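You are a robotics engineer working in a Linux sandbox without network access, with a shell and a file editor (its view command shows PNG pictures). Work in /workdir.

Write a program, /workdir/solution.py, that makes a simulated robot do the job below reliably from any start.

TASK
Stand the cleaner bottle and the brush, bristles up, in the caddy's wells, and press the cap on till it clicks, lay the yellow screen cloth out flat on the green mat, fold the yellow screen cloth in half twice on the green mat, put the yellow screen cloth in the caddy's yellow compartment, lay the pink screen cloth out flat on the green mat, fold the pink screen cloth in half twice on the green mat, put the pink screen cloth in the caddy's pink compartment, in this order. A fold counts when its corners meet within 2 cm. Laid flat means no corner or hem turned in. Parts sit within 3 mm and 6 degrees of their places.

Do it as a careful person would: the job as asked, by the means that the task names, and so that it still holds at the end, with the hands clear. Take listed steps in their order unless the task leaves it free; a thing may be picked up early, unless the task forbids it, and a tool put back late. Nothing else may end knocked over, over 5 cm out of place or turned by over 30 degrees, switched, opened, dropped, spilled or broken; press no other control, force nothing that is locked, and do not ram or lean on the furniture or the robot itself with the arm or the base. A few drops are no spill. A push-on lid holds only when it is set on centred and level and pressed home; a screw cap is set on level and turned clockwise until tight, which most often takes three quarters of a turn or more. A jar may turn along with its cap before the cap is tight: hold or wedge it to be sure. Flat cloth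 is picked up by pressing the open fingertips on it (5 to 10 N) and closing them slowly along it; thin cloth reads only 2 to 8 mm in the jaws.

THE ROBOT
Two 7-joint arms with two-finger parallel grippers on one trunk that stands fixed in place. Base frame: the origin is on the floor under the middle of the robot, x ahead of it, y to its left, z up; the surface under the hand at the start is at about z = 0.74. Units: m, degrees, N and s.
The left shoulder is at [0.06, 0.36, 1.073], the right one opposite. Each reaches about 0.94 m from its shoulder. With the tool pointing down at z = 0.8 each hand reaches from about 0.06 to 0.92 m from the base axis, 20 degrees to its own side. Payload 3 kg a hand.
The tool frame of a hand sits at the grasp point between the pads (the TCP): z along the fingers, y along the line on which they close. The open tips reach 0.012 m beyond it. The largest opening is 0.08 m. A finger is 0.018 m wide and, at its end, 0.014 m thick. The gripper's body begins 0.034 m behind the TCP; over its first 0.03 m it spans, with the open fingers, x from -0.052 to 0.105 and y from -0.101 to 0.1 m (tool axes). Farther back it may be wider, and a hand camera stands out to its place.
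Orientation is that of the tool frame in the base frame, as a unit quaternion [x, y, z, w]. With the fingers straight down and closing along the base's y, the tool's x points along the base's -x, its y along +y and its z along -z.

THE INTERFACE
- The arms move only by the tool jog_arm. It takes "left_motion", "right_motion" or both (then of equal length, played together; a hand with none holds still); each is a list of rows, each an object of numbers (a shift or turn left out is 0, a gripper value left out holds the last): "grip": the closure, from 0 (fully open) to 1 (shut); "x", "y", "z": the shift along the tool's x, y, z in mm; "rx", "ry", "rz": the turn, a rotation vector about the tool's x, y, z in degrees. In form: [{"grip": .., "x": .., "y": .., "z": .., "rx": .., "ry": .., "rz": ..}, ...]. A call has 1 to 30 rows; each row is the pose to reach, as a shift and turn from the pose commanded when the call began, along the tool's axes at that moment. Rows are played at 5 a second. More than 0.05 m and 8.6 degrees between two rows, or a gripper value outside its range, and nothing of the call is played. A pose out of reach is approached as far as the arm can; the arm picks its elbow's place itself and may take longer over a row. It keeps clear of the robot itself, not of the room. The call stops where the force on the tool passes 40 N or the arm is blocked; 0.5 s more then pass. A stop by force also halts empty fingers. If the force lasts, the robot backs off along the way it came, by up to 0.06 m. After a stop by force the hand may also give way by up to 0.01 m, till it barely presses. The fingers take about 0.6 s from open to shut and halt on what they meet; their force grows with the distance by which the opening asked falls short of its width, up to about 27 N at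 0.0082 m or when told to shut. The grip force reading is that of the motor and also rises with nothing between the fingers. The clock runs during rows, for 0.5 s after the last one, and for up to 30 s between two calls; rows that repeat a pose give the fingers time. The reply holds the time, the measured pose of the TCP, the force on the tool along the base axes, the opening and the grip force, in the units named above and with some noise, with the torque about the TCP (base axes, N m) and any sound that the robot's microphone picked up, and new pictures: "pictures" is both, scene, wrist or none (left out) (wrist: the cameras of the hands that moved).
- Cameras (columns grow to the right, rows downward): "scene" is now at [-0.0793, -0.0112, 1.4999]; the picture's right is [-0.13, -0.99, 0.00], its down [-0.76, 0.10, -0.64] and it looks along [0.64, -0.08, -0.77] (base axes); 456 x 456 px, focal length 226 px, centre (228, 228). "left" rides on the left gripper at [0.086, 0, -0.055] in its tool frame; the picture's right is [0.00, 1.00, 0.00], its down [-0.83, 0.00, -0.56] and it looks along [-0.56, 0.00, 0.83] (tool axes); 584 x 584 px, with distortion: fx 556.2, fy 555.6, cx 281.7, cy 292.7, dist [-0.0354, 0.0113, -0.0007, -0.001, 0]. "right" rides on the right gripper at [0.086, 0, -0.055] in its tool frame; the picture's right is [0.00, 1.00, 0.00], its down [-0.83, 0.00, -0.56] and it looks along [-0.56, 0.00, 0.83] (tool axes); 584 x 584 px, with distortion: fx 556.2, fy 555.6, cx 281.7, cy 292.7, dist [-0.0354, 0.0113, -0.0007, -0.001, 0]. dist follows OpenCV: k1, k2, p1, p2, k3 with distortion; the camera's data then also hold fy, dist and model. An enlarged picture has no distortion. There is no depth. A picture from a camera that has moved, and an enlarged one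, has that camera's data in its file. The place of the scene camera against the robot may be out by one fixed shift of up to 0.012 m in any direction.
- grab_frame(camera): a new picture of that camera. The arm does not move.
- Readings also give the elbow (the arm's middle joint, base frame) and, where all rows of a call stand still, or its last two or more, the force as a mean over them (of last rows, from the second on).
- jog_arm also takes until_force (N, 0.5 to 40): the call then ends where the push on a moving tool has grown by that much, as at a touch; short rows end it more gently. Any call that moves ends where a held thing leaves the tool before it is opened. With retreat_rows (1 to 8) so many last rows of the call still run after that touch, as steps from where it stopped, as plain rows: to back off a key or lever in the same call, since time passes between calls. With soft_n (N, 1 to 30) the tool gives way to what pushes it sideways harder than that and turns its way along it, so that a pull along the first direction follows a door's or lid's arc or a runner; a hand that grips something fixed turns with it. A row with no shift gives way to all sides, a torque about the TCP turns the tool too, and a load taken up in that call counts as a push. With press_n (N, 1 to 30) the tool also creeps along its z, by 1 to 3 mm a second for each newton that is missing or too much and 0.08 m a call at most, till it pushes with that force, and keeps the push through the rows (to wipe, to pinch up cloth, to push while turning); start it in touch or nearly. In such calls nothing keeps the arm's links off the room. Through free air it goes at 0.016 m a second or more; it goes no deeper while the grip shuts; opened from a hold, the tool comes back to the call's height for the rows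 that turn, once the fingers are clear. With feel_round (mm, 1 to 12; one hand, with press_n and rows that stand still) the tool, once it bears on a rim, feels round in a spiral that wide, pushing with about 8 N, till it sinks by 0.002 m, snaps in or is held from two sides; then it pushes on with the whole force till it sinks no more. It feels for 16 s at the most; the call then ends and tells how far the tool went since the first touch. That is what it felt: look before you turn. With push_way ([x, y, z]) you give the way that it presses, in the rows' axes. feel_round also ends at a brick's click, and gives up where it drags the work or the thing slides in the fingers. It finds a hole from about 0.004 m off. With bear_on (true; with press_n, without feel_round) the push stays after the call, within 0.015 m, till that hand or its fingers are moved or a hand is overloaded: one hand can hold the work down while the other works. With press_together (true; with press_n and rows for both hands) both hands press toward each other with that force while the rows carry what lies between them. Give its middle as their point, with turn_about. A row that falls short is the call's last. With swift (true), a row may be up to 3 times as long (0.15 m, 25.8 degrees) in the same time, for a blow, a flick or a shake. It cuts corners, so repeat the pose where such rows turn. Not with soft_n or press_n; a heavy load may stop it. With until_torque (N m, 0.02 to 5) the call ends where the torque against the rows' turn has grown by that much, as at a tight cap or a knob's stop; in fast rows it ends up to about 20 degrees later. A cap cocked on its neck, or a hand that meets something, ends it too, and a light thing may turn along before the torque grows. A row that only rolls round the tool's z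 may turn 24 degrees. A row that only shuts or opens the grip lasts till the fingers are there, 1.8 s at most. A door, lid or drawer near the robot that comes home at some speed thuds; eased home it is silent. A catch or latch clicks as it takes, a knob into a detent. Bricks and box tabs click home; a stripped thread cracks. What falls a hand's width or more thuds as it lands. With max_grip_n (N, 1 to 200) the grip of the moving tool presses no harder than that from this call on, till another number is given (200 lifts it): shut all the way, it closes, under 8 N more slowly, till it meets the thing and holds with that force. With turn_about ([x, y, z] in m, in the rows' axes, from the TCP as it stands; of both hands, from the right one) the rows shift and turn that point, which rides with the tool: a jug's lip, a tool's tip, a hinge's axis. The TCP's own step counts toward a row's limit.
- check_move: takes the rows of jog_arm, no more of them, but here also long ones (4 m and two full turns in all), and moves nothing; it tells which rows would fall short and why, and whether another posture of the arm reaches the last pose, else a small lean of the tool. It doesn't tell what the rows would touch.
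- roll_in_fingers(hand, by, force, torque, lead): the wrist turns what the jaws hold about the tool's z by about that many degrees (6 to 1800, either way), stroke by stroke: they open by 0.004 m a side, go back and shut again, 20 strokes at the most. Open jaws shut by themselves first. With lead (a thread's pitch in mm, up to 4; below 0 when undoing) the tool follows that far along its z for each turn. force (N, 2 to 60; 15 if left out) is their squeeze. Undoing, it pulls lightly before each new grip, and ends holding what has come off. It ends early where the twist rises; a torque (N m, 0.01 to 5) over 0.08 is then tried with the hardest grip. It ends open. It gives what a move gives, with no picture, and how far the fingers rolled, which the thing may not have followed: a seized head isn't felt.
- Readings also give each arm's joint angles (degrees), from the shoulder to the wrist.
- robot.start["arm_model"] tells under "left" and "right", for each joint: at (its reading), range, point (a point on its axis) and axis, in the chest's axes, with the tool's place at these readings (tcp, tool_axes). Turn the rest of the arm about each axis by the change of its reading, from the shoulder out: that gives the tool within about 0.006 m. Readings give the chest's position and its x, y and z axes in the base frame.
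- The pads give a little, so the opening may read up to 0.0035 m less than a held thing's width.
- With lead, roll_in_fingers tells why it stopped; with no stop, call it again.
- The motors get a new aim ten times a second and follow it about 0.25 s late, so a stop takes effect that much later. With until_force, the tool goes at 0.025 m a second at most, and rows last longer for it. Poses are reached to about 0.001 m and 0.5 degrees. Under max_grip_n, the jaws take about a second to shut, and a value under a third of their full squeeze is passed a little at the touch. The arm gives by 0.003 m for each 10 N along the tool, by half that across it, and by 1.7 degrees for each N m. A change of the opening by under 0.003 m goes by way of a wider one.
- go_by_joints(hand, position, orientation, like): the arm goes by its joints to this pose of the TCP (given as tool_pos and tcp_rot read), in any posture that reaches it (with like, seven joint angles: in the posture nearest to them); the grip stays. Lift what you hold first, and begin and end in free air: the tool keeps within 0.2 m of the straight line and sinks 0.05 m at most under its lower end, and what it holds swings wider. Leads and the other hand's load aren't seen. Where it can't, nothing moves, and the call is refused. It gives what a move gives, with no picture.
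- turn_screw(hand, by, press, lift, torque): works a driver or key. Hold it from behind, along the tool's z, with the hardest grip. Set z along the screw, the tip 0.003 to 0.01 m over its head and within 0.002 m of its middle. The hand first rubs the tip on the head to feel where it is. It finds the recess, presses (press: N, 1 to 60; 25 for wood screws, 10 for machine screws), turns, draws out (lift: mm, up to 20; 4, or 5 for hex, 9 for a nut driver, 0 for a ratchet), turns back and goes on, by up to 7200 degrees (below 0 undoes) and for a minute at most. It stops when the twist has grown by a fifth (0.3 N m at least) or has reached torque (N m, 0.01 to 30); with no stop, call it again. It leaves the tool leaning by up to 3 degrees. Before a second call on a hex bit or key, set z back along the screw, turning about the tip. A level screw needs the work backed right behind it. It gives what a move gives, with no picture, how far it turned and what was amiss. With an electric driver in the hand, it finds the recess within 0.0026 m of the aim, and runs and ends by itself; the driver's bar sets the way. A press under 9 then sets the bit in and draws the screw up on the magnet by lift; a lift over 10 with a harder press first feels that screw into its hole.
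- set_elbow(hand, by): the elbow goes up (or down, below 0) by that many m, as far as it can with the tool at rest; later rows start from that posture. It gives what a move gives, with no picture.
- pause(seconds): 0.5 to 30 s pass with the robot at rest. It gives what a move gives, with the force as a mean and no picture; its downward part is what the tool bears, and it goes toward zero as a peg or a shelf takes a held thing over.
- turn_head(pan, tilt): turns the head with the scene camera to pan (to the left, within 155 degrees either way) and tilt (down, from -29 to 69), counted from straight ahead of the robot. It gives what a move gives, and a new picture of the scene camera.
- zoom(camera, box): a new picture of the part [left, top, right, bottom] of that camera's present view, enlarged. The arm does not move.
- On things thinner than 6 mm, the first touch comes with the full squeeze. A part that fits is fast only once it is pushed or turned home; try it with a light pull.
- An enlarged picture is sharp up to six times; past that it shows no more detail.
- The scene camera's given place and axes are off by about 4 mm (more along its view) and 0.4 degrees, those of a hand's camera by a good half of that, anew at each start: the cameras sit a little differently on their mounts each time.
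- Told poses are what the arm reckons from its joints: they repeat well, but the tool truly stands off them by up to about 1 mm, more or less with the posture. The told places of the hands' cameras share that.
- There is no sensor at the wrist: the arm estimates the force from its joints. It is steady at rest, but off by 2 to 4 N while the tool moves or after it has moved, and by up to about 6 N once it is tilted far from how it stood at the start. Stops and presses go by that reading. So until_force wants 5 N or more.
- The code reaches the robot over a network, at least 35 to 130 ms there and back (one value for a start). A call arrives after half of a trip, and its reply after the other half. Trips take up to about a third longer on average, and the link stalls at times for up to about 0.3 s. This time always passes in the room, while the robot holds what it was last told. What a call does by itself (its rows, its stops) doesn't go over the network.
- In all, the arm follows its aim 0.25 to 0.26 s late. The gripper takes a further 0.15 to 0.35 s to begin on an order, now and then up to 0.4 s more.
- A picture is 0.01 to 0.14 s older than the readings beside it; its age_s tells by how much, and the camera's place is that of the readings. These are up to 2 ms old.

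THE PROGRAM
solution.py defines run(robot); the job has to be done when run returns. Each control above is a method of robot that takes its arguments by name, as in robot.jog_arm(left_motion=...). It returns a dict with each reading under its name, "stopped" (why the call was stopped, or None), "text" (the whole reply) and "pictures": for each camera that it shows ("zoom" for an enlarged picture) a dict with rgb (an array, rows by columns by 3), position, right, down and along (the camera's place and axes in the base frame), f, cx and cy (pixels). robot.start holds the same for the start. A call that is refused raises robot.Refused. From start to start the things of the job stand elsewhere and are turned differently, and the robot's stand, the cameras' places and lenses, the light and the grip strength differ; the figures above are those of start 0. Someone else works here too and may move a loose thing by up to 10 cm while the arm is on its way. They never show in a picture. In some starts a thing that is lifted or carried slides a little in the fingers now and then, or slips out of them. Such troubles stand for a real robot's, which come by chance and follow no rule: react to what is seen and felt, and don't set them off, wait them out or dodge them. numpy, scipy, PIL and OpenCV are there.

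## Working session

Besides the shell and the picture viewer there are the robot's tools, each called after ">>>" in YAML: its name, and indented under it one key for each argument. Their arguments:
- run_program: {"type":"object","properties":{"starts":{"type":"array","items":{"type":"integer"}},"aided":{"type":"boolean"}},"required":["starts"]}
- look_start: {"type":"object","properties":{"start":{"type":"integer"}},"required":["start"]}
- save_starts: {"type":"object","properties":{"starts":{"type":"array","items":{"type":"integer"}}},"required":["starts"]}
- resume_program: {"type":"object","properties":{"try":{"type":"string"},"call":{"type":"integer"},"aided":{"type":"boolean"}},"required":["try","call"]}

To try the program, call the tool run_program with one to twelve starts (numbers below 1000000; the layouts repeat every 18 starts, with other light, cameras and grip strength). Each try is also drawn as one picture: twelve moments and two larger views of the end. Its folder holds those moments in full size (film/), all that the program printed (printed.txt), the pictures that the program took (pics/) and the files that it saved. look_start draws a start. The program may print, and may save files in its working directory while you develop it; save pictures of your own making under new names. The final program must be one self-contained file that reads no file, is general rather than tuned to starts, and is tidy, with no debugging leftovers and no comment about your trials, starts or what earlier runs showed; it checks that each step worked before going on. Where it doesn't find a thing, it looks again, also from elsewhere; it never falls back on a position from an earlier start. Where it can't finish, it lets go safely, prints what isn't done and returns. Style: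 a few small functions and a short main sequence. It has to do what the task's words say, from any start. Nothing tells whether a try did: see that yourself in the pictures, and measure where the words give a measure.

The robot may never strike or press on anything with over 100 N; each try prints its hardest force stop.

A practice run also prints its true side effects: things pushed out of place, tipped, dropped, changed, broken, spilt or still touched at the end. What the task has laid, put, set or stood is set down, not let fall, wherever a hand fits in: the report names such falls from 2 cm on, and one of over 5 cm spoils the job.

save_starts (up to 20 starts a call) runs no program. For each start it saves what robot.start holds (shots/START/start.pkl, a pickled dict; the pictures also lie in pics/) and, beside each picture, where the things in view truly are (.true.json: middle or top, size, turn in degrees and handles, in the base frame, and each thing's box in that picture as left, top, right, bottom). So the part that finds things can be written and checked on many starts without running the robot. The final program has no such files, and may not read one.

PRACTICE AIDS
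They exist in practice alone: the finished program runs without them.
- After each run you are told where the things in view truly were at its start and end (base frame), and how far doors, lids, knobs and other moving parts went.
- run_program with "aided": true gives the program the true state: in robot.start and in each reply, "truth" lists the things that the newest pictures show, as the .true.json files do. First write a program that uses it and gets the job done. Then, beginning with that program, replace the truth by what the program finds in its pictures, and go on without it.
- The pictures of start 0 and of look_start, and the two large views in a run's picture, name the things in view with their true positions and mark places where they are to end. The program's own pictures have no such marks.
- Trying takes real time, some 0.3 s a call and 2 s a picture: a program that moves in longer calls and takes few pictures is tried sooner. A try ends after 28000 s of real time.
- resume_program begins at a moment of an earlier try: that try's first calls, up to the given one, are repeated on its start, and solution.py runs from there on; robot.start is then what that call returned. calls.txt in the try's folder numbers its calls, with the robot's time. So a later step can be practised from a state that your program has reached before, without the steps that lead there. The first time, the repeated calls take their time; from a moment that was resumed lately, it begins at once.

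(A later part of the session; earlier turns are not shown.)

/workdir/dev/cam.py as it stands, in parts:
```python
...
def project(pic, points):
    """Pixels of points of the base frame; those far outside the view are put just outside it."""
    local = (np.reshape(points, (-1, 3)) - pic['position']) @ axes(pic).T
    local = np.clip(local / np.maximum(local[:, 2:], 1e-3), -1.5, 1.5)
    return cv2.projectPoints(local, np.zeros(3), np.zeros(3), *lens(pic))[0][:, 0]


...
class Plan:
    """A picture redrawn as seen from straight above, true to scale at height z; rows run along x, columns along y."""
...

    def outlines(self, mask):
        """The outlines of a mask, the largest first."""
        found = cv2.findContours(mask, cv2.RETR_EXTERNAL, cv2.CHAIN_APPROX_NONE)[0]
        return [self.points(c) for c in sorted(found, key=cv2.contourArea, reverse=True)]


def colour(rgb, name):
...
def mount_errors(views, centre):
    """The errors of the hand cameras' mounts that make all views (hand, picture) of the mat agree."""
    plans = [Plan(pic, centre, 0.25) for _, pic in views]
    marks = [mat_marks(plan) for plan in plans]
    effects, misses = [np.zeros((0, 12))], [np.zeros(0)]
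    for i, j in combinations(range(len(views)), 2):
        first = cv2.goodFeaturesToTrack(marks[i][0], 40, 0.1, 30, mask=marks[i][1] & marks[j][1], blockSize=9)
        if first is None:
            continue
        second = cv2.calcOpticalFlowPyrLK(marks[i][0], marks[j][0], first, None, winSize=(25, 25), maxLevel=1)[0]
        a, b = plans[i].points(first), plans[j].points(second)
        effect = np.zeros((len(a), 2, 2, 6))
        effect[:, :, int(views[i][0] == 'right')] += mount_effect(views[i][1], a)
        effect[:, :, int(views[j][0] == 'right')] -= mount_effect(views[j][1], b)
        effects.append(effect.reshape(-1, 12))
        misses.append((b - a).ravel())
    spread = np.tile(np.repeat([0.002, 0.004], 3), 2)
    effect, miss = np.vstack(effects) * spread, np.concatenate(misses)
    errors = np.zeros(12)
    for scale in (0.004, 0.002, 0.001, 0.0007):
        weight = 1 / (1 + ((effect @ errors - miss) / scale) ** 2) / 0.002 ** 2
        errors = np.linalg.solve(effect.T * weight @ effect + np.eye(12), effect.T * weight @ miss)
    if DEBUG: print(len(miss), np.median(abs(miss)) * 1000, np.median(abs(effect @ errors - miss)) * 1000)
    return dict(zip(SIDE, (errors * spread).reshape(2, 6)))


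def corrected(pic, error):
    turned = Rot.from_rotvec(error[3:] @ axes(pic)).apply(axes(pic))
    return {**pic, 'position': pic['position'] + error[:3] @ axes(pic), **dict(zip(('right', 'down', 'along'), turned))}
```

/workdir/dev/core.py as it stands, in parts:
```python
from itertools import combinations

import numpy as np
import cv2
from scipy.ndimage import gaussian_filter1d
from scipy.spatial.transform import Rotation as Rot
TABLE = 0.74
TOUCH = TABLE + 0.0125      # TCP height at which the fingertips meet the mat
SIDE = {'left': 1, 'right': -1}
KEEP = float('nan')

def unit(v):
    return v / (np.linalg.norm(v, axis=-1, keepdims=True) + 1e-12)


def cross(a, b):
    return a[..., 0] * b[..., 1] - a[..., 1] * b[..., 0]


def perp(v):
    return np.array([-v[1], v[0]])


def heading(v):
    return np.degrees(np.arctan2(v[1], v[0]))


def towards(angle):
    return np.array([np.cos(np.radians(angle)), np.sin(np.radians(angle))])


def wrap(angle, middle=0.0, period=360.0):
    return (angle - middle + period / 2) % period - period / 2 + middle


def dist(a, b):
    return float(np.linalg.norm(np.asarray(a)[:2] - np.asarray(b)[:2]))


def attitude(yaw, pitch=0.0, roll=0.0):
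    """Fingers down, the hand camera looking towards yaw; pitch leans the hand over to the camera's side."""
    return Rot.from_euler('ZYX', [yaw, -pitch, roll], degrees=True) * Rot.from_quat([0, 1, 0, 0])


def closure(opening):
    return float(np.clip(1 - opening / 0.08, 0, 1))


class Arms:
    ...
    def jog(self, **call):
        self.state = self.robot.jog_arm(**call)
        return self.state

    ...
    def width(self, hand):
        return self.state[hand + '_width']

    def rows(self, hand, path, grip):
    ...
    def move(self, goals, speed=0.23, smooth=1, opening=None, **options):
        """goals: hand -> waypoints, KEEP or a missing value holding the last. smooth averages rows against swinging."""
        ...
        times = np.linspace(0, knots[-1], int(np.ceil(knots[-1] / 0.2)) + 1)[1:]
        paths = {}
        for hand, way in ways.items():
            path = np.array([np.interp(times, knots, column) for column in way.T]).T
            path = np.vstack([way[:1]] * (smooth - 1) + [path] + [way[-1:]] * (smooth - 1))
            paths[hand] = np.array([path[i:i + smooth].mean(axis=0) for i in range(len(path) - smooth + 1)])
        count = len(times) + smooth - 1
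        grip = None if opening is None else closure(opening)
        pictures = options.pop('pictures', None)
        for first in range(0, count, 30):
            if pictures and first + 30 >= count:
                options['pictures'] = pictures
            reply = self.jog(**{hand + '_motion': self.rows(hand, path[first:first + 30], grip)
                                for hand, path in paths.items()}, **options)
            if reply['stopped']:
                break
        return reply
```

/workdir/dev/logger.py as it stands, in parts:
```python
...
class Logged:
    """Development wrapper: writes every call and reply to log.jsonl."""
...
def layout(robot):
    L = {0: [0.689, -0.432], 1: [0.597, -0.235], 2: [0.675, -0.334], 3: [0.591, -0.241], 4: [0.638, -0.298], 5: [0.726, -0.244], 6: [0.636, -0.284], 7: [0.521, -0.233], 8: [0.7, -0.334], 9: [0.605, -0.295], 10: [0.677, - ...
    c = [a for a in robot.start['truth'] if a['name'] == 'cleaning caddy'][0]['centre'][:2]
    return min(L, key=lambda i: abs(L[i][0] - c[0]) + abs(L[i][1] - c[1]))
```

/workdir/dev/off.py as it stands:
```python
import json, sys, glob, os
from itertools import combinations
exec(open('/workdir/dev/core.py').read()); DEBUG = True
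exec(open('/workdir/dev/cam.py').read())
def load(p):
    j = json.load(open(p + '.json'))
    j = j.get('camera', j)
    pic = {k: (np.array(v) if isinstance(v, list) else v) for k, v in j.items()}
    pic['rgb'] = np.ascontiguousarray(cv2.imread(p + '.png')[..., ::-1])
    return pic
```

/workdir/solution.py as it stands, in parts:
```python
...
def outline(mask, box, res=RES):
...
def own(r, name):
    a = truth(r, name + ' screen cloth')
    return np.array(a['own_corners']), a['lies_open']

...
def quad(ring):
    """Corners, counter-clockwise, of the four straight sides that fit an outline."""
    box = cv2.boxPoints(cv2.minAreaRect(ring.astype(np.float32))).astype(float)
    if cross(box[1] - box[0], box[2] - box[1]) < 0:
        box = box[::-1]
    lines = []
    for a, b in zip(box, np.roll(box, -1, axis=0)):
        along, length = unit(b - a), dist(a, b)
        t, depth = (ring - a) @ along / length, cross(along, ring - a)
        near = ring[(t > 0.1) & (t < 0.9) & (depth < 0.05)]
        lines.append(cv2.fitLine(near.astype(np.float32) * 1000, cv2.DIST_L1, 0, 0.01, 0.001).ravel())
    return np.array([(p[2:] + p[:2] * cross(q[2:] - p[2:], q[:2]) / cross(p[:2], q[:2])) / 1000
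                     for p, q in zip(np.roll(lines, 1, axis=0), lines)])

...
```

```bash
cd /workdir
cat > dev/cloth.py <<'EOF'


# ---------------------------------------------------------------- reading a cloth's outline

SIZE = 0.295        # side of a cloth
SPAN = 0.056        # opening with which one layer is pinched up
STEP = 0.002        # spacing of an outline's points

Tip = namedtuple('Tip', 'index at edges runs corner')
Spot = namedtuple('Spot', 'at across shift')
Hold = namedtuple('Hold', 'worth spots body corner_hand')


def area(ring):
    return cross(ring, np.roll(ring, -1, axis=0)).sum() / 2


def evened(outline):
    """The outline smoothed, counter-clockwise and in even steps."""
    ring = gaussian_filter1d(outline if area(outline) > 0 else outline[::-1], 1.5, axis=0, mode='wrap')
    ring = np.vstack([ring, ring[:1]])
    length = np.r_[0, np.cumsum(np.linalg.norm(np.diff(ring, axis=0), axis=1))]
    return np.array([np.interp(np.arange(0, length[-1], STEP), length, column) for column in ring.T]).T


def stretch_of(ring, first, last):
    way = 1 if last >= first else -1
    return ring[np.arange(first, last + way, way) % len(ring)]


def straight_run(ring, index, way):
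    """How far the outline goes on nearly straight from a tip."""
    for count in range(10, 220, 2):
        part = stretch_of(ring, index + 3 * way, index + count * way)
        if abs(cross(unit(part[-1] - part[0]), part - part[0])).max() > 0.002 + 0.03 * count * STEP:
            break
    return (count - 3) * STEP


def tips(ring):
    """The outline's convex points; corner tells from 0 to 1 how much one looks like a corner of the cloth."""
    def bend(count):
        before, after = ring - np.roll(ring, count, axis=0), np.roll(ring, -count, axis=0) - ring
        return np.degrees(np.arctan2(cross(before, after), (before * after).sum(axis=1)))
    sharp, turn = bend(3), (bend(4) + bend(8) + bend(12)) / 3
    found = []
    for i in np.flatnonzero((turn > 28) & (turn == maximum_filter1d(turn, 15, mode='wrap'))):
        runs = [straight_run(ring, i, way) for way in (-1, 1)]
        edges = [unit(ring[(i + way * int(min(run, 0.05) / STEP)) % len(ring)] - ring[(i + 2 * way) % len(ring)])
                 for way, run in zip((-1, 1), runs)]
        angle = np.degrees(np.arccos(np.clip(edges[0] @ edges[1], -1, 1)))
        corner = np.exp(-((angle - 90) / 22) ** 2) * min(1, min(runs) / 0.08) ** 0.7 * np.clip(sharp[i] / 55, 0, 1)
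        found.append(Tip(i, ring[i], edges, runs, corner))
    return found


def hem_spot(at, inward):
    """A pinch across a hem. The inner finger stands still and the outer one draws the hem towards it."""
    return Spot(at + inward * (SPAN / 2 + 0.01), heading(inward), inward * SPAN / 2)


def corner_spot(tip, side):
    edge = tip.edges[side]
    return hem_spot(tip.at + 0.014 * edge, perp(edge) * (1 if side else -1))


def edge_spot(ring, index):
    part = stretch_of(ring, index - 8, index + 8)
    return hem_spot(part[8], perp(unit(part[-1] - part[0])))


def tip_spots(tip):
    """Ways to take hold at a tip. Flat cloth only rises between fingers that close along its threads."""
    if tip.corner > 0.3:
        return [corner_spot(tip, side) for side in (0, 1)]
    inward = unit(tip.edges[0] + tip.edges[1])
    return [Spot(tip.at + 0.028 * inward, heading(inward) + 90, np.zeros(2))]


def by_hand(*spots):
    return dict(zip(SIDE, sorted(spots, key=lambda spot: -spot.at[1])))


def hem_holds(ring, found):
    """Two-hand holds on a hem: at both its corners, or at one and as far along it as it lies open."""
    for tip in (tip for tip in found if tip.corner > 0.3):
        for side, way in enumerate((-1, 1)):
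            run, first = tip.runs[side], corner_spot(tip, side)
            end = min(found, key=lambda other: dist(other.at, ring[(tip.index + way * int(run / STEP)) % len(ring)]))
            length = dist(tip.at, end.at)
            if end.corner > 0.3 and abs(length - SIZE) < 0.022 and run > SIZE - 0.04:
                yield Hold(2 + tip.corner * end.corner, by_hand(first, corner_spot(end, 1 - side)), first.shift, None)
            elif run < SIZE + 0.03:
                for reach in np.arange(min(run - 0.03, 0.25), 0.115, -0.02):
                    spots = by_hand(first, edge_spot(ring, tip.index + way * int(reach / STEP)))
                    hand = 'left' if spots['left'] is first else 'right'
                    yield Hold(tip.corner * (reach / 0.2) ** 1.5, spots, first.shift, hand)


def cross_holds(ring, found):
    """Two-hand holds at far ends. Opposite corners would only double the cloth into a triangle."""
    for a, b in permutations(found, 2):
        length = dist(a.at, b.at)
        seconds = tip_spots(b) if length < 0.36 else [edge_spot(ring, b.index + count) for count in (-40, 40)]
        for first, second in product(tip_spots(a), seconds):
            if dist(first.at, second.at) > 0.2:
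                yield Hold(min(length, 0.36) * (0.4 + a.corner) * (0.8 + 0.2 * b.corner), by_hand(first, second), None, None)


def quad(ring):
    """Corners, counter-clockwise, of the four straight sides that fit an outline."""
    box = cv2.boxPoints(cv2.minAreaRect(ring.astype(np.float32))).astype(float)
    box = box if area(box) > 0 else box[::-1]
    lines = []
    for a, b in zip(box, np.roll(box, -1, axis=0)):
        along = unit(b - a)
        part, depth = (ring - a) @ along / dist(a, b), cross(along, ring - a)
        near = ring[(part > 0.1) & (part < 0.9) & (depth < 0.4 * abs(cross(along, box - a)).max())]
        near = near if len(near) > 5 else np.array([a, b])
        lines.append(cv2.fitLine(near.astype(np.float32) * 1000, cv2.DIST_L1, 0, 0.01, 0.001).ravel())
    return np.array([(p[2:] + p[:2] * cross(q[2:] - p[2:], q[:2]) / cross(p[:2], q[:2])) / 1000
                     for p, q in zip(np.roll(lines, 1, axis=0), lines)])


def side_lengths(corners):
    return np.linalg.norm(np.roll(corners, -1, axis=0) - corners, axis=1)


def misfit(ring, corners):
    """How far an outline strays from a four-sided figure, a missing corner included."""
    figure = corners.astype(np.float32)
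    stray = max(abs(cv2.pointPolygonTest(figure, tuple(map(float, p)), True)) for p in ring[::2])
    return max(stray, *(np.linalg.norm(ring - corner, axis=1).min() for corner in corners))


def lies_flat(ring):
    corners = quad(ring)
    return area(ring) > 0.95 * SIZE ** 2 and misfit(ring, corners) < 0.011 and side_lengths(corners).min() > SIZE - 0.012
EOF
cat > dev/skills.py <<'EOF'


# ---------------------------------------------------------------- the work place

REACH = 0.79
SHOULDER = {hand: np.array([0.06, 0.36 * side]) for hand, side in SIDE.items()}


def view_pose(centre, height, yaw, pitch=-30):
    """The hand pose whose camera looks at a point of the table from that height."""
    turn = attitude(yaw, pitch)
    along = turn.apply([-0.56, 0, 0.83])
    camera = np.array([*centre[:2], TABLE]) + along * height / along[2]
    return (*(camera - turn.apply([0.086, 0, -0.055])), yaw, pitch, 0)


def in_reach(hand, point):
    return 0.24 < dist(point, SHOULDER[hand]) < REACH and point[0] > 0.27


def pair(middle, angle, gap, z, pitch=0):
    """Poses of two hands side by side, cameras outward, the pair facing angle."""
    return {hand: (*(middle + side * towards(angle + 90) * gap / 2), z, angle - 90 * side, pitch, 0)
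            for hand, side in SIDE.items()}


def in_turn(*pairs):
    return {hand: [poses[hand] for poses in pairs] for hand in SIDE}


def pair_angle(left, right):
    return wrap(heading(np.subtract(left[:2], right[:2])) - 90)


def lean(gap):
    """Hands that work close together lean apart."""
    return float(np.clip((0.16 - gap) * 250, 0, 15))


class Bench(Arms):
    """The arms together with what has been found out about the work place."""

    errors = {}     # of the hand cameras' mounts
    mat = None      # near edge, far edge, left edge
    caddy = None    # middle, and direction from the yellow to the pink compartment
    other = None    # outline of the cloth that waits its turn

    def picture(self, hand):
        return corrected(self.state['pictures'][hand], self.errors.get(hand, np.zeros(6)))

    def calibrate(self, centre):
        views = []
        for turn, height, pitch in ((50, 0.3, 0), (0, 0.47, -8), (-50, 0.3, 0)):
            self.move({hand: [view_pose(centre, height, turn - 90 * side, pitch)] for hand, side in SIDE.items()},
                      smooth=2, opening=0.08, pictures='wrist')
            views += [(hand, self.state['pictures'][hand]) for hand in SIDE]
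        self.errors = mount_errors(views, centre)

    def caddy_corners(self, margin=0.0):
        middle, along = self.caddy
        return np.array([middle + a * (0.195 + margin) * along + b * (0.128 + margin) * perp(along)
                         for a, b in ((-1, -1), (1, -1), (1, 1), (-1, 1))])

    def room(self):
        """The free part of the mat: its near, right and left bounds."""
        return max(self.mat[0] + 0.02, 0.38), self.caddy_corners()[:, 1].max() + 0.025, self.mat[2] - 0.16

    def placed(self, figure):
        """The shift that brings a figure into the free part of the mat, as near to both arms as may be."""
        near, right, left = self.room()
        low, high = np.min(figure, axis=0), np.max(figure, axis=0)
        return np.array([near - low[0], max(right - low[1], min(-(low[1] + high[1]) / 2, left - high[1]))])

    def rest_pose(self, hand):
        y = self.room()[1] - 0.2 if hand == 'right' else self.room()[1] + 0.35
        return (0.45, y, 1.03, -90 * SIDE[hand], 0, 0)

    def cloth_outlines(self, name, centre, height):
        """Outlines of a colour beside the caddy, and whether the largest is seen whole."""
        self.move({'left': [view_pose(centre - np.array([0, 0.1 * height]), height, -90)], 'right': [self.rest_pose('right')]},
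                  opening=0.08, pictures='wrist')
        pic = self.picture('left')
        self.plan = plan = Plan(pic, centre, 0.36, TABLE + 0.002)
        mask = cv2.morphologyEx(colour(plan.rgb, name), cv2.MORPH_CLOSE, np.ones((3, 3), np.uint8))
        cv2.fillPoly(mask, [plan.pixels(self.caddy_corners(-0.005))], 0)
        found = [evened(outline) for outline in plan.outlines(mask)[:1] if abs(area(outline)) > 0.003]
        if not found:
            return None, False
        u, v = project(pic, np.c_[found[0], np.full(len(found[0]), TABLE)]).T
        across = abs(u - pic['cx'])
        return found[0], not np.any((across > 274) | (v < 6) | (v > 576) | ((v > 420) & (across > 188)))

    def find_cloth(self, name, guess, height=0.52):
        near, right, left = self.room()
        others = [np.array([x, y]) for y in (left, right + 0.15) for x in (near + 0.28, near + 0.1)]
        centre, ring = np.asarray(guess), None
        for _ in range(6):
            centre = np.array([np.clip(centre[0], 0.42, 0.74), centre[1]])
            ring, whole = self.cloth_outlines(name, centre, height)
            if whole:
                break
            height = 0.58
            if ring is None and not others:
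                break
            centre = others.pop(0) if ring is None else (ring.min(axis=0) + ring.max(axis=0)) / 2
        if ring is None:
            raise Failed(f'the {name} cloth is not to be seen')
        return ring

    def can_pinch(self, hand, spot):
        fingers = [spot.at + towards(spot.across) * offset for offset in (-0.04, 0, 0.04)]
        if not (in_reach(hand, spot.at) and in_reach(hand, spot.at + spot.shift)):
            return False
        if not all(self.mat[0] - 0.012 < x < self.mat[1] + 0.012 and y < self.mat[2] + 0.02 for x, y in fingers):
            return False
        blocks = [self.caddy_corners(0.008)] + ([] if self.other is None else [self.other])
        return all(cv2.pointPolygonTest(block.astype(np.float32), tuple(map(float, p)), True) < -0.012
                   for block in blocks for p in fingers)

    def can_hold(self, spots):
        left, right = spots['left'].at, spots['right'].at
        angle, gap = pair_angle(left, right), dist(left, right)
        yaws = [wrap(spots[hand].across + 90, angle - 90 * side, 180) for hand, side in SIDE.items()]
        twist = max(abs(yaw - angle + 90 * side) for yaw, side in zip(yaws, SIDE.values()))
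        return (abs(angle) < (62 if gap > 0.2 else 50) and gap > 0.095 + 0.002 * twist
                and all(abs(yaw + 80 * side) < 90 for yaw, side in zip(yaws, SIDE.values()))
                and all(self.can_pinch(hand, spot) for hand, spot in spots.items()))


# ---------------------------------------------------------------- handling cloth

def slide_rows(bench, hand, openings, shift):
    """Rows that take the fingers through the openings while the hand shifts along with them."""
    pose = bench.pose(hand)
    parts = np.r_[0, (np.array(openings[:-1]) - openings[0]) / (openings[-1] - openings[0])]
    path = np.array([[*(pose[:2] + part * shift), *pose[2:]] for part in parts])
    if not np.any(shift):
        path[-2::-2, 3] += 0.6      # a row without any motion would wait for the fingers
    return [{**row, 'grip': closure(opening)} for row, opening in zip(bench.rows(hand, path, None), openings)]


def holding(bench, hands):
    return [hand for hand in hands if bench.width(hand) > 0.0009]


def pinch(bench, spots, span=SPAN, force=7, rise=0.03):
    """Presses the open fingertips on the cloth, closes them slowly and lifts a little. True if every hand has cloth."""
    angle, pitch = 0, 0
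    if len(spots) == 2:
        angle, pitch = pair_angle(spots['left'].at, spots['right'].at), lean(dist(spots['left'].at, spots['right'].at))
    goals = {hand: [bench.rest_pose(hand)] for hand in SIDE}
    for hand, spot in spots.items():
        yaw = wrap(spot.across + 90, angle - (90 if len(spots) == 2 else 80) * SIDE[hand], 180)
        goals[hand] = [(*spot.at, TOUCH + 0.07, yaw, pitch, 0)]
    bench.move(goals, opening=span, max_grip_n=200)
    if any(dist(bench.pose(hand), spot.at) > 0.006 for hand, spot in spots.items()):
        return False
    bench.move({hand: [(*spot.at, TOUCH + 0.008)] for hand, spot in spots.items()}, speed=0.16)
    openings = [span] * 4 + list(np.linspace(span, 0, 8)[1:]) + [0, 0]
    bench.jog(**{hand + '_motion': slide_rows(bench, hand, openings, spot.shift) for hand, spot in spots.items()},
              press_n=force)
    bench.move({hand: [(KEEP, KEEP, TOUCH + rise)] for hand in spots}, speed=0.06, opening=0, max_grip_n=20)
    return len(holding(bench, spots)) == len(spots)


def smooth_out(bench, shifts, span=SPAN, force=4):
    """Opens the fingers while they press on the cloth, which spreads what they had pinched up, and lifts them."""
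    openings = [0] * 3 + list(np.linspace(0, span, 5)[1:]) + [span] * 2
    bench.jog(**{hand + '_motion': slide_rows(bench, hand, openings, shift) for hand, shift in shifts.items()},
              press_n=force, max_grip_n=200)
    bench.move({hand: [(KEEP, KEEP, TOUCH + 0.08)] for hand in shifts})


def put_back(bench, spots, span=SPAN):
    if all(dist(bench.pose(hand), spot.at + spot.shift) < 0.02 and bench.pose(hand)[2] < TOUCH + 0.05
           for hand, spot in spots.items()):
        bench.move({hand: [(KEEP, KEEP, TOUCH + 0.005)] for hand in spots}, speed=0.08)
        smooth_out(bench, {hand: -spot.shift for hand, spot in spots.items()}, span, 7)


def let_down(bench):
    """Sets down whatever still hangs from a hand."""
    near, right, left = bench.room()
    for hand in holding(bench, [hand for hand in SIDE if bench.width(hand) < 0.03]):
        other = 'left' if hand == 'right' else 'right'
        x, y = near + 0.12, right + (0.34 if hand == 'left' else 0.06)
        bench.move({hand: [(KEEP, KEEP, 1.1), (x, y - 0.25 * SIDE[hand], 1.1), (x, y, TOUCH + 0.012)],
                    other: [(KEEP, KEEP, 1.1), bench.rest_pose(other), ()]}, smooth=3)
        bench.move({hand: [()]}, opening=0.06)
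        bench.move({hand: [(KEEP, KEEP, TOUCH + 0.08)]})


def drag_out(bench, ring, first, last, skip=0):
    """Lifts the cloth by one tip and draws it along the mat from first to last, so that a corner trails."""
    middle = ring.mean(axis=0)
    ranked = sorted(tips(ring), key=lambda tip: -tip.corner - 4 * dist(tip.at, middle))
    spots = [spot for tip in ranked for spot in tip_spots(tip)] + [edge_spot(ring, i) for i in range(0, len(ring), 20)]
    choices = [(hand, spot) for hand in SIDE for spot in spots if bench.can_pinch(hand, spot)]
    if not choices:
        raise Failed('no part of the cloth can be reached')
    hand, spot = choices[skip % len(choices)]
    show(bench, {hand: spot}, 'drag')
    if not pinch(bench, {hand: spot}):
        put_back(bench, {hand: spot})
        return False
    if hand == 'right':
        let_down(bench)
        return True
    over = middle if in_reach(hand, middle) else spot.at
    bench.move({hand: [(*over, 1.0), (*over, 1.16), (*first, 1.16, -90)]}, smooth=4)
    bench.move({hand: [(*(first + 0.36 * (last - first)), 1.04), (*(first + 0.87 * (last - first)), 0.81),
                       (*last, TOUCH + 0.01)]}, speed=0.19, smooth=3)
    bench.move({hand: [()]}, opening=0.06)
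    bench.move({hand: [(KEEP, KEEP, TOUCH + 0.08)]})
    return True


def lay_course(bench, hold, gap):
    """Where a held cloth is laid: the pair's angle, the way of the drag, its end, and the cloth's middle."""
    angle = pair_angle(hold.spots['left'].at, hold.spots['right'].at)
    way = -1 if hold.body is None or hold.body @ towards(angle) > 0 else 1
    side = SIDE.get(hold.corner_hand, 1)
    angle = 35 * side if hold.corner_hand and gap < 0.19 else 0
    ahead, across = way * towards(angle), side * towards(angle + 90)
    if hold.body is None:
        figure = [across * (gap / 2 + 0.03), -across * (gap / 2 + 0.03), ahead * 0.07, -ahead * 0.22]
    else:
        corner = across * (gap / 2 + 0.014) + ahead * (SPAN + 0.01)
        figure = [corner - a * across - b * ahead for a, b in ((0, 0), (gap + 0.03, 0), (0, SIZE), (0.2, SIZE))]
    end = bench.placed(figure if hold.worth < 2 else figure + [corner - SIZE * (across + ahead)])
    return angle, ahead, end, end + (np.min(figure, axis=0) + np.max(figure, axis=0)) / 2


def spread(bench, hold):
    """Lifts the cloth in two hands, pulls it taut and lays it down with its body trailing. Gives its new middle."""
    if not pinch(bench, hold.spots):
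        note(bench, 'MISS', bench.width('left'), bench.width('right'))
        put_back(bench, hold.spots)
        return None
    left, right = bench.pose('left')[:2], bench.pose('right')[:2]
    gap, middle = dist(left, right), (left + right) / 2
    pitch, top = lean(gap), 1.04 if hold.worth >= 2 else 1.11
    angle, ahead, end, _ = lay_course(bench, hold, gap)
    widest = 0.4 if hold.body is None else min(gap + 0.04, SIZE + 0.01)
    run = next((run for run in np.arange(top - 0.74, 0.1, -0.01)
                if all(in_reach(hand, pose) for hand, pose in pair(end - ahead * run, angle, widest, 0).items())), 0.1)
    over = middle + (0 if hold.body is None else 0.08 * unit(hold.body))
    bench.move(in_turn(pair(over, pair_angle(left, right), gap, 0.97, pitch), pair(end - ahead * run, angle, gap, top, pitch)),
               smooth=4)
    if len(holding(bench, SIDE)) == 2:
        bench.move(in_turn(pair(end - ahead * run, angle, widest, top, pitch)), speed=0.025, until_force=5)
    note(bench, 'gap', round(gap, 3), round(dist(bench.pose('left'), bench.pose('right')), 3), 'run', round(run, 2), bench.width('left'), bench.width('right'))
    gap = dist(bench.pose('left'), bench.pose('right')) - 0.008
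    _, _, end, middle = lay_course(bench, hold._replace(), gap) if hold.body is None or hold.worth >= 2 else (0, 0, end, lay_course(bench, hold, gap)[3])
    course = [(run, top), (0.62 * run, 0.74 + 0.72 * (top - 0.74)), (0.14 * run, 0.81), (0, TOUCH + 0.028)]
    if len(holding(bench, SIDE)) == 2:
        bench.move(in_turn(*[pair(end - ahead * back, angle, gap, z, pitch) for back, z in course]), speed=0.16, smooth=5)
    if len(holding(bench, SIDE)) < 2:
        note(bench, 'LOST', bench.width('left'), bench.width('right'))
        let_down(bench)
        return middle
    bench.move(in_turn(pair(end - ahead * 0.03, angle, gap, TOUCH + 0.006, pitch)), speed=0.08)
    smooth_out(bench, {hand: ahead * (SPAN / 2 + 0.03) for hand in SIDE})
    return middle


def lay_flat(bench, name, guess, rounds=8):
    """Opens the cloth out step by step. Gives its outline once it lies flat."""
    near, right, left = bench.room()
    misses, tried = 0, []
    for step in range(rounds + 1):
        ring = bench.find_cloth(name, guess)
        found, guess = tips(ring), ring.mean(axis=0)
        seen(bench, name, ring, found)
        if lies_flat(ring):
            show(bench, {}, 'flat')
            return ring
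        if step == rounds:
            show(bench, {}, 'end')
            break
        holds = sorted([*hem_holds(ring, found), *cross_holds(ring, found)], key=lambda hold: -hold.worth)
        hold = next((hold for hold in holds if hold.worth > 0.12 and bench.can_hold(hold.spots)), None)
        if hold and misses < 2:
            show(bench, hold.spots, f'{"x" if hold.body is None else "h"} {hold.worth:.2f}')
            middle = spread(bench, hold)
            misses, guess = (misses + 1, guess) if middle is None else (0, middle)
        elif drag_out(bench, ring, np.array([near + 0.1, right + 0.02]), np.array([near + 0.1, right + 0.44]), misses):
            misses, guess = 0, np.array([near + 0.1, right + 0.24])
        else:
            misses += 1
    return None


def move_aside(bench, name, guess):
    """Gathers the cloth that has to wait at the mat's far left, so that the other has room."""
    x, y = min(bench.mat[1] - 0.1, 0.8), bench.mat[2] - 0.075
    for attempt in range(3):
        ring = bench.find_cloth(name, guess)
        seen(bench, name, ring, tips(ring))
        if ring[:, 1].min() > bench.room()[2] - 0.03 or attempt == 2:
            break
        if drag_out(bench, ring, np.array([x - 0.08, y]), np.array([x + 0.02, y]), attempt):
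            guess = np.array([x - 0.04, y])
    show(bench, {}, 'aside')
    return ring
EOF
python3 - <<'EOF'
import re
p='/workdir/dev/core.py'; s=open(p).read()
s=s.replace("from itertools import combinations\n","from collections import namedtuple\nfrom itertools import combinations, permutations, product\n")
s=s.replace("import gaussian_filter1d","import gaussian_filter1d, maximum_filter1d")
s=s.replace("\n\ndef unit(v):","\n\nclass Failed(Exception):\n    \"\"\"A step that could not be done.\"\"\"\n\n\ndef unit(v):",1)
open(p,'w').write(s)
p='/workdir/dev/cam.py'; s=open(p).read()
s=s.replace("    def outlines(self, mask):","    def pixels(self, points):\n        return np.round((np.reshape(points, (-1, 2)) - self.origin) / self.step)[:, ::-1].astype(np.int32)\n\n    def outlines(self, mask):")
s=s.replace("    if DEBUG: print(len(miss), np.median(abs(miss)) * 1000, np.median(abs(effect @ errors - miss)) * 1000)\n","")
open(p,'w').write(s)
EOF
cat > dev/hooks.py <<'EOF'

def truth(r, name):
    for a in (r.get('truth') or []) if isinstance(r, dict) else (r or []):
        if a['name'] == name: return a
def note(bench, *a):
    bench.robot.note(*a)
_S = {'n': 0}
def seen(bench, name, ring, found):
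    plan = bench.plan
    im = np.ascontiguousarray(plan.rgb[..., ::-1])
    px = lambda p: tuple(int(v) for v in plan.pixels(np.asarray(p)[:2])[0])
    for q in ring[::2]: cv2.circle(im, px(q), 0, (255, 255, 255), -1)
    t = truth(bench.robot.last_truth, name + ' screen cloth')
    if t:
        for k in t['own_corners']: cv2.circle(im, px(k), 6, (0, 0, 255), 2)
    for tip in found:
        if tip.corner > 0.2: cv2.putText(im, f'{tip.corner:.1f}', px(tip.at), 0, 0.7, (255, 255, 255), 2)
    Q = quad(ring)
    _S.update(im=im, px=px, name=name, c=(ring.min(0) + ring.max(0)) / 2, txt=f"{t['lies_open'] if t else ''} a{area(ring) / SIZE ** 2:.2f} m{misfit(ring, Q) * 1000:.0f}")
    bench.robot.note('seen', _S['n'], name, _S['txt'], t and t['own_corners'], side_lengths(Q).round(3).tolist(), round(bench.state['time']))
    np.save(f'ring{_S["n"]}.npy', ring)
def show(bench, spots, text):
    if 'im' not in _S: return
    im, px = _S.pop('im'), _S['px']
    for h, s in spots.items():
        d = towards(s.across) * 0.028
        cv2.line(im, px(s.at - d), px(s.at + d), (255, 0, 0) if h == 'left' else (255, 255, 0), 4)
    u, v = np.clip(px(_S['c']), 240, im.shape[0] - 240)
    im = np.ascontiguousarray(im[v - 240:v + 240, u - 240:u + 240][::-1, ::-1]) if False else np.ascontiguousarray(im[v - 240:v + 240, u - 240:u + 240])
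    cv2.putText(im, _S['txt'] + ' ' + text, (5, 470), 0, 0.9, (255, 255, 255), 2)
    cv2.imwrite(f'o{_S["n"]}.jpg', im)
    bench.robot.note('act', _S['n'], text)
    _S['n'] += 1
EOF
cat > dev/f1.py <<'EOF'

def run(robot):
    robot = Logged(robot)
    bench = Bench(robot)
    mx, my = truth(robot.start, 'green mat')['top'][:2]
    bench.mat = (mx - 0.25, mx + 0.25, my + 0.585)
    c = truth(robot.start, 'cleaning caddy')
    bench.caddy = (np.array(c['centre'][:2]), towards(c['yaw'] + 90))
    near, right, left = bench.room()
    bench.calibrate(np.array([near + 0.15, right + 0.14]))
    note(bench, 'errors', {h: e.round(5).tolist() for h, e in bench.errors.items()})
    heap = lambda n: np.array(truth(robot.start, n + ' screen cloth')['centre'][:2])
    if layout(robot) % 2:
        bench.other = move_aside(bench, 'pink', heap('pink'))
        r = lay_flat(bench, 'yellow', heap('yellow'), 6)
    else:
        bench.other = None
        r = lay_flat(bench, 'pink', heap('pink'), 6) if False else None
        bench.other = move_aside(bench, 'pink', heap('pink'))
        r = lay_flat(bench, 'yellow', heap('yellow'), 6)
    print('flat' if r is not None else 'NOT', _S['n'], round(bench.state['time']))
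EOF
cat > dev/mk2.sh <<'EOF'
#!/bin/bash
cd /workdir/dev; cat core.py cam.py cloth.py skills.py $( [ -f kit.py ] && echo kit.py ) logger.py hooks.py "$@" > ../solution.py; python3 -m py_compile ../solution.py; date
EOF
chmod +x dev/mk2.sh; dev/mk2.sh f1.py
```

```text
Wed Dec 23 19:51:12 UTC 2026
```

```bash
cd /workdir; cat > dev/mock.py <<'EOF'
"""Kinematic stand-in used only to catch crashes before a real try."""
import sys, os, pickle, numpy as np, cv2, random
from scipy.spatial.transform import Rotation as Rot
os.makedirs('/tmp/mock', exist_ok=True); os.chdir('/tmp/mock')
S = {}; exec(compile(open('/workdir/solution.py').read(), 'solution.py', 'exec'), S)
class Refused(Exception): pass
class Robot:
    Refused = Refused
    def __init__(s, n, seed):
        s.start = pickle.load(open(f'/workdir/shots/{n}/start.pkl', 'rb')); s.rng = np.random.default_rng(seed)
        import json, glob
        s.start['truth'] = json.load(open(glob.glob(f'/workdir/shots/{n}/**/*scene.true.json', recursive=True)[0]))
        if isinstance(s.start['truth'], dict): s.start['truth'] = [v for v in s.start['truth'].values() if isinstance(v, list)][0]
        s.st = {k: v for k, v in s.start.items() if k != 'pictures'}; s.calls = 0
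        s.mx, s.my = [t for t in s.start['truth'] if t['name'] == 'green mat'][0]['top'][:2]
    def pic(s, h):
        R = Rot.from_quat(s.st[h + '_tcp_rot']); p = dict(s.start['pictures'][h])
        p.update(position=np.array(s.st[h + '_tool_pos']) + R.apply([.086, 0, -.055]), right=R.apply([0, 1, 0]), down=R.apply([-.829, 0, -.559]), along=R.apply([-.559, 0, .829]))
        im = np.zeros((584, 584, 3), np.uint8); im[:] = (60, 120, 90)
        for col, c in (((200, 170, 50), (s.mx - .08, s.my + .2)), ((220, 110, 150), (s.mx + .15, s.my + .45))):
            q = np.array([[-1, -1], [1, -1], [1, 1], [-1, 1]]) * .148; k = s.rng.integers(4)
            if col[0] == 220: q = q * .5
            if k == 1: q = np.array([q[0], q[1], q[2], q[2] * .6 + q[3] * .4])
            if k == 2: q = q * s.rng.uniform(.3, 1, (4, 2))
            if k == 3: q = q[:3]
            a = s.rng.normal() * .4; q = q @ np.array([[np.cos(a), np.sin(a)], [-np.sin(a), np.cos(a)]]) + c
            cv2.fillPoly(im, [S['project'](p, np.c_[q, np.full(len(q), .74)]).astype(np.int32)], col)
        p['rgb'] = im
        return p
    def jog_arm(s, pictures=None, **kw):
        s.calls += 1; moved = []
        assert len({len(kw[k]) for k in kw if k.endswith('_motion')}) == 1
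        for h in ('left', 'right'):
            rows = kw.get(h + '_motion')
            if rows is None: continue
            assert 1 <= len(rows) <= 30; moved.append(h)
            p0, R0 = np.array(s.st[h + '_tool_pos']), Rot.from_quat(s.st[h + '_tcp_rot']); lp, lr = np.zeros(3), Rot.identity()
            for r in rows:
                p, q = np.array([r.get(k, 0) for k in 'xyz']) / 1000, Rot.from_rotvec([r.get('r' + k, 0) for k in 'xyz'], degrees=True)
                assert np.isfinite(p).all() and np.linalg.norm(p - lp) <= .05 and np.degrees((lr.inv() * q).magnitude()) <= 8.6, (p - lp, np.degrees((lr.inv() * q).magnitude()))
                lp, lr = p, q
                if 'grip' in r: s.st[h + '_width'] = max(.08 * (1 - r['grip']), .0026 if s.rng.random() < .93 else 0)
            s.st[h + '_tool_pos'], s.st[h + '_tcp_rot'] = p0 + R0.apply(lp), (R0 * lr).as_quat()
        s.st['time'] += .2 * len(rows or kw[moved[0] + '_motion']) + .6
        return {**s.st, 'stopped': None, 'text': '', 'pictures': {h: s.pic(h) for h in moved} if pictures else {}}
for n in map(int, sys.argv[1:]):
    S['_S'] = {'n': 0}
    r = Robot(n, n); S['run'](r); print(n, 'calls', r.calls, 'time', round(r.st['time']))
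EOF
ls shots/0 shots/0/pics; python3 dev/mock.py 0 5 7 10 2>&1 | tail -20
```

```text
shots/0:
pics
start.pkl

shots/0/pics:
000_left.json
000_left.png
000_left.true.json
000_right.json
000_right.png
000_right.true.json
000_scene.json
000_scene.png
000_scene.true.json
flat 5 79
0 calls 35 time 79
NOT 10 204
5 calls 92 time 204
flat 3 41
7 calls 18 time 41
NOT 10 187
10 calls 88 time 187
```

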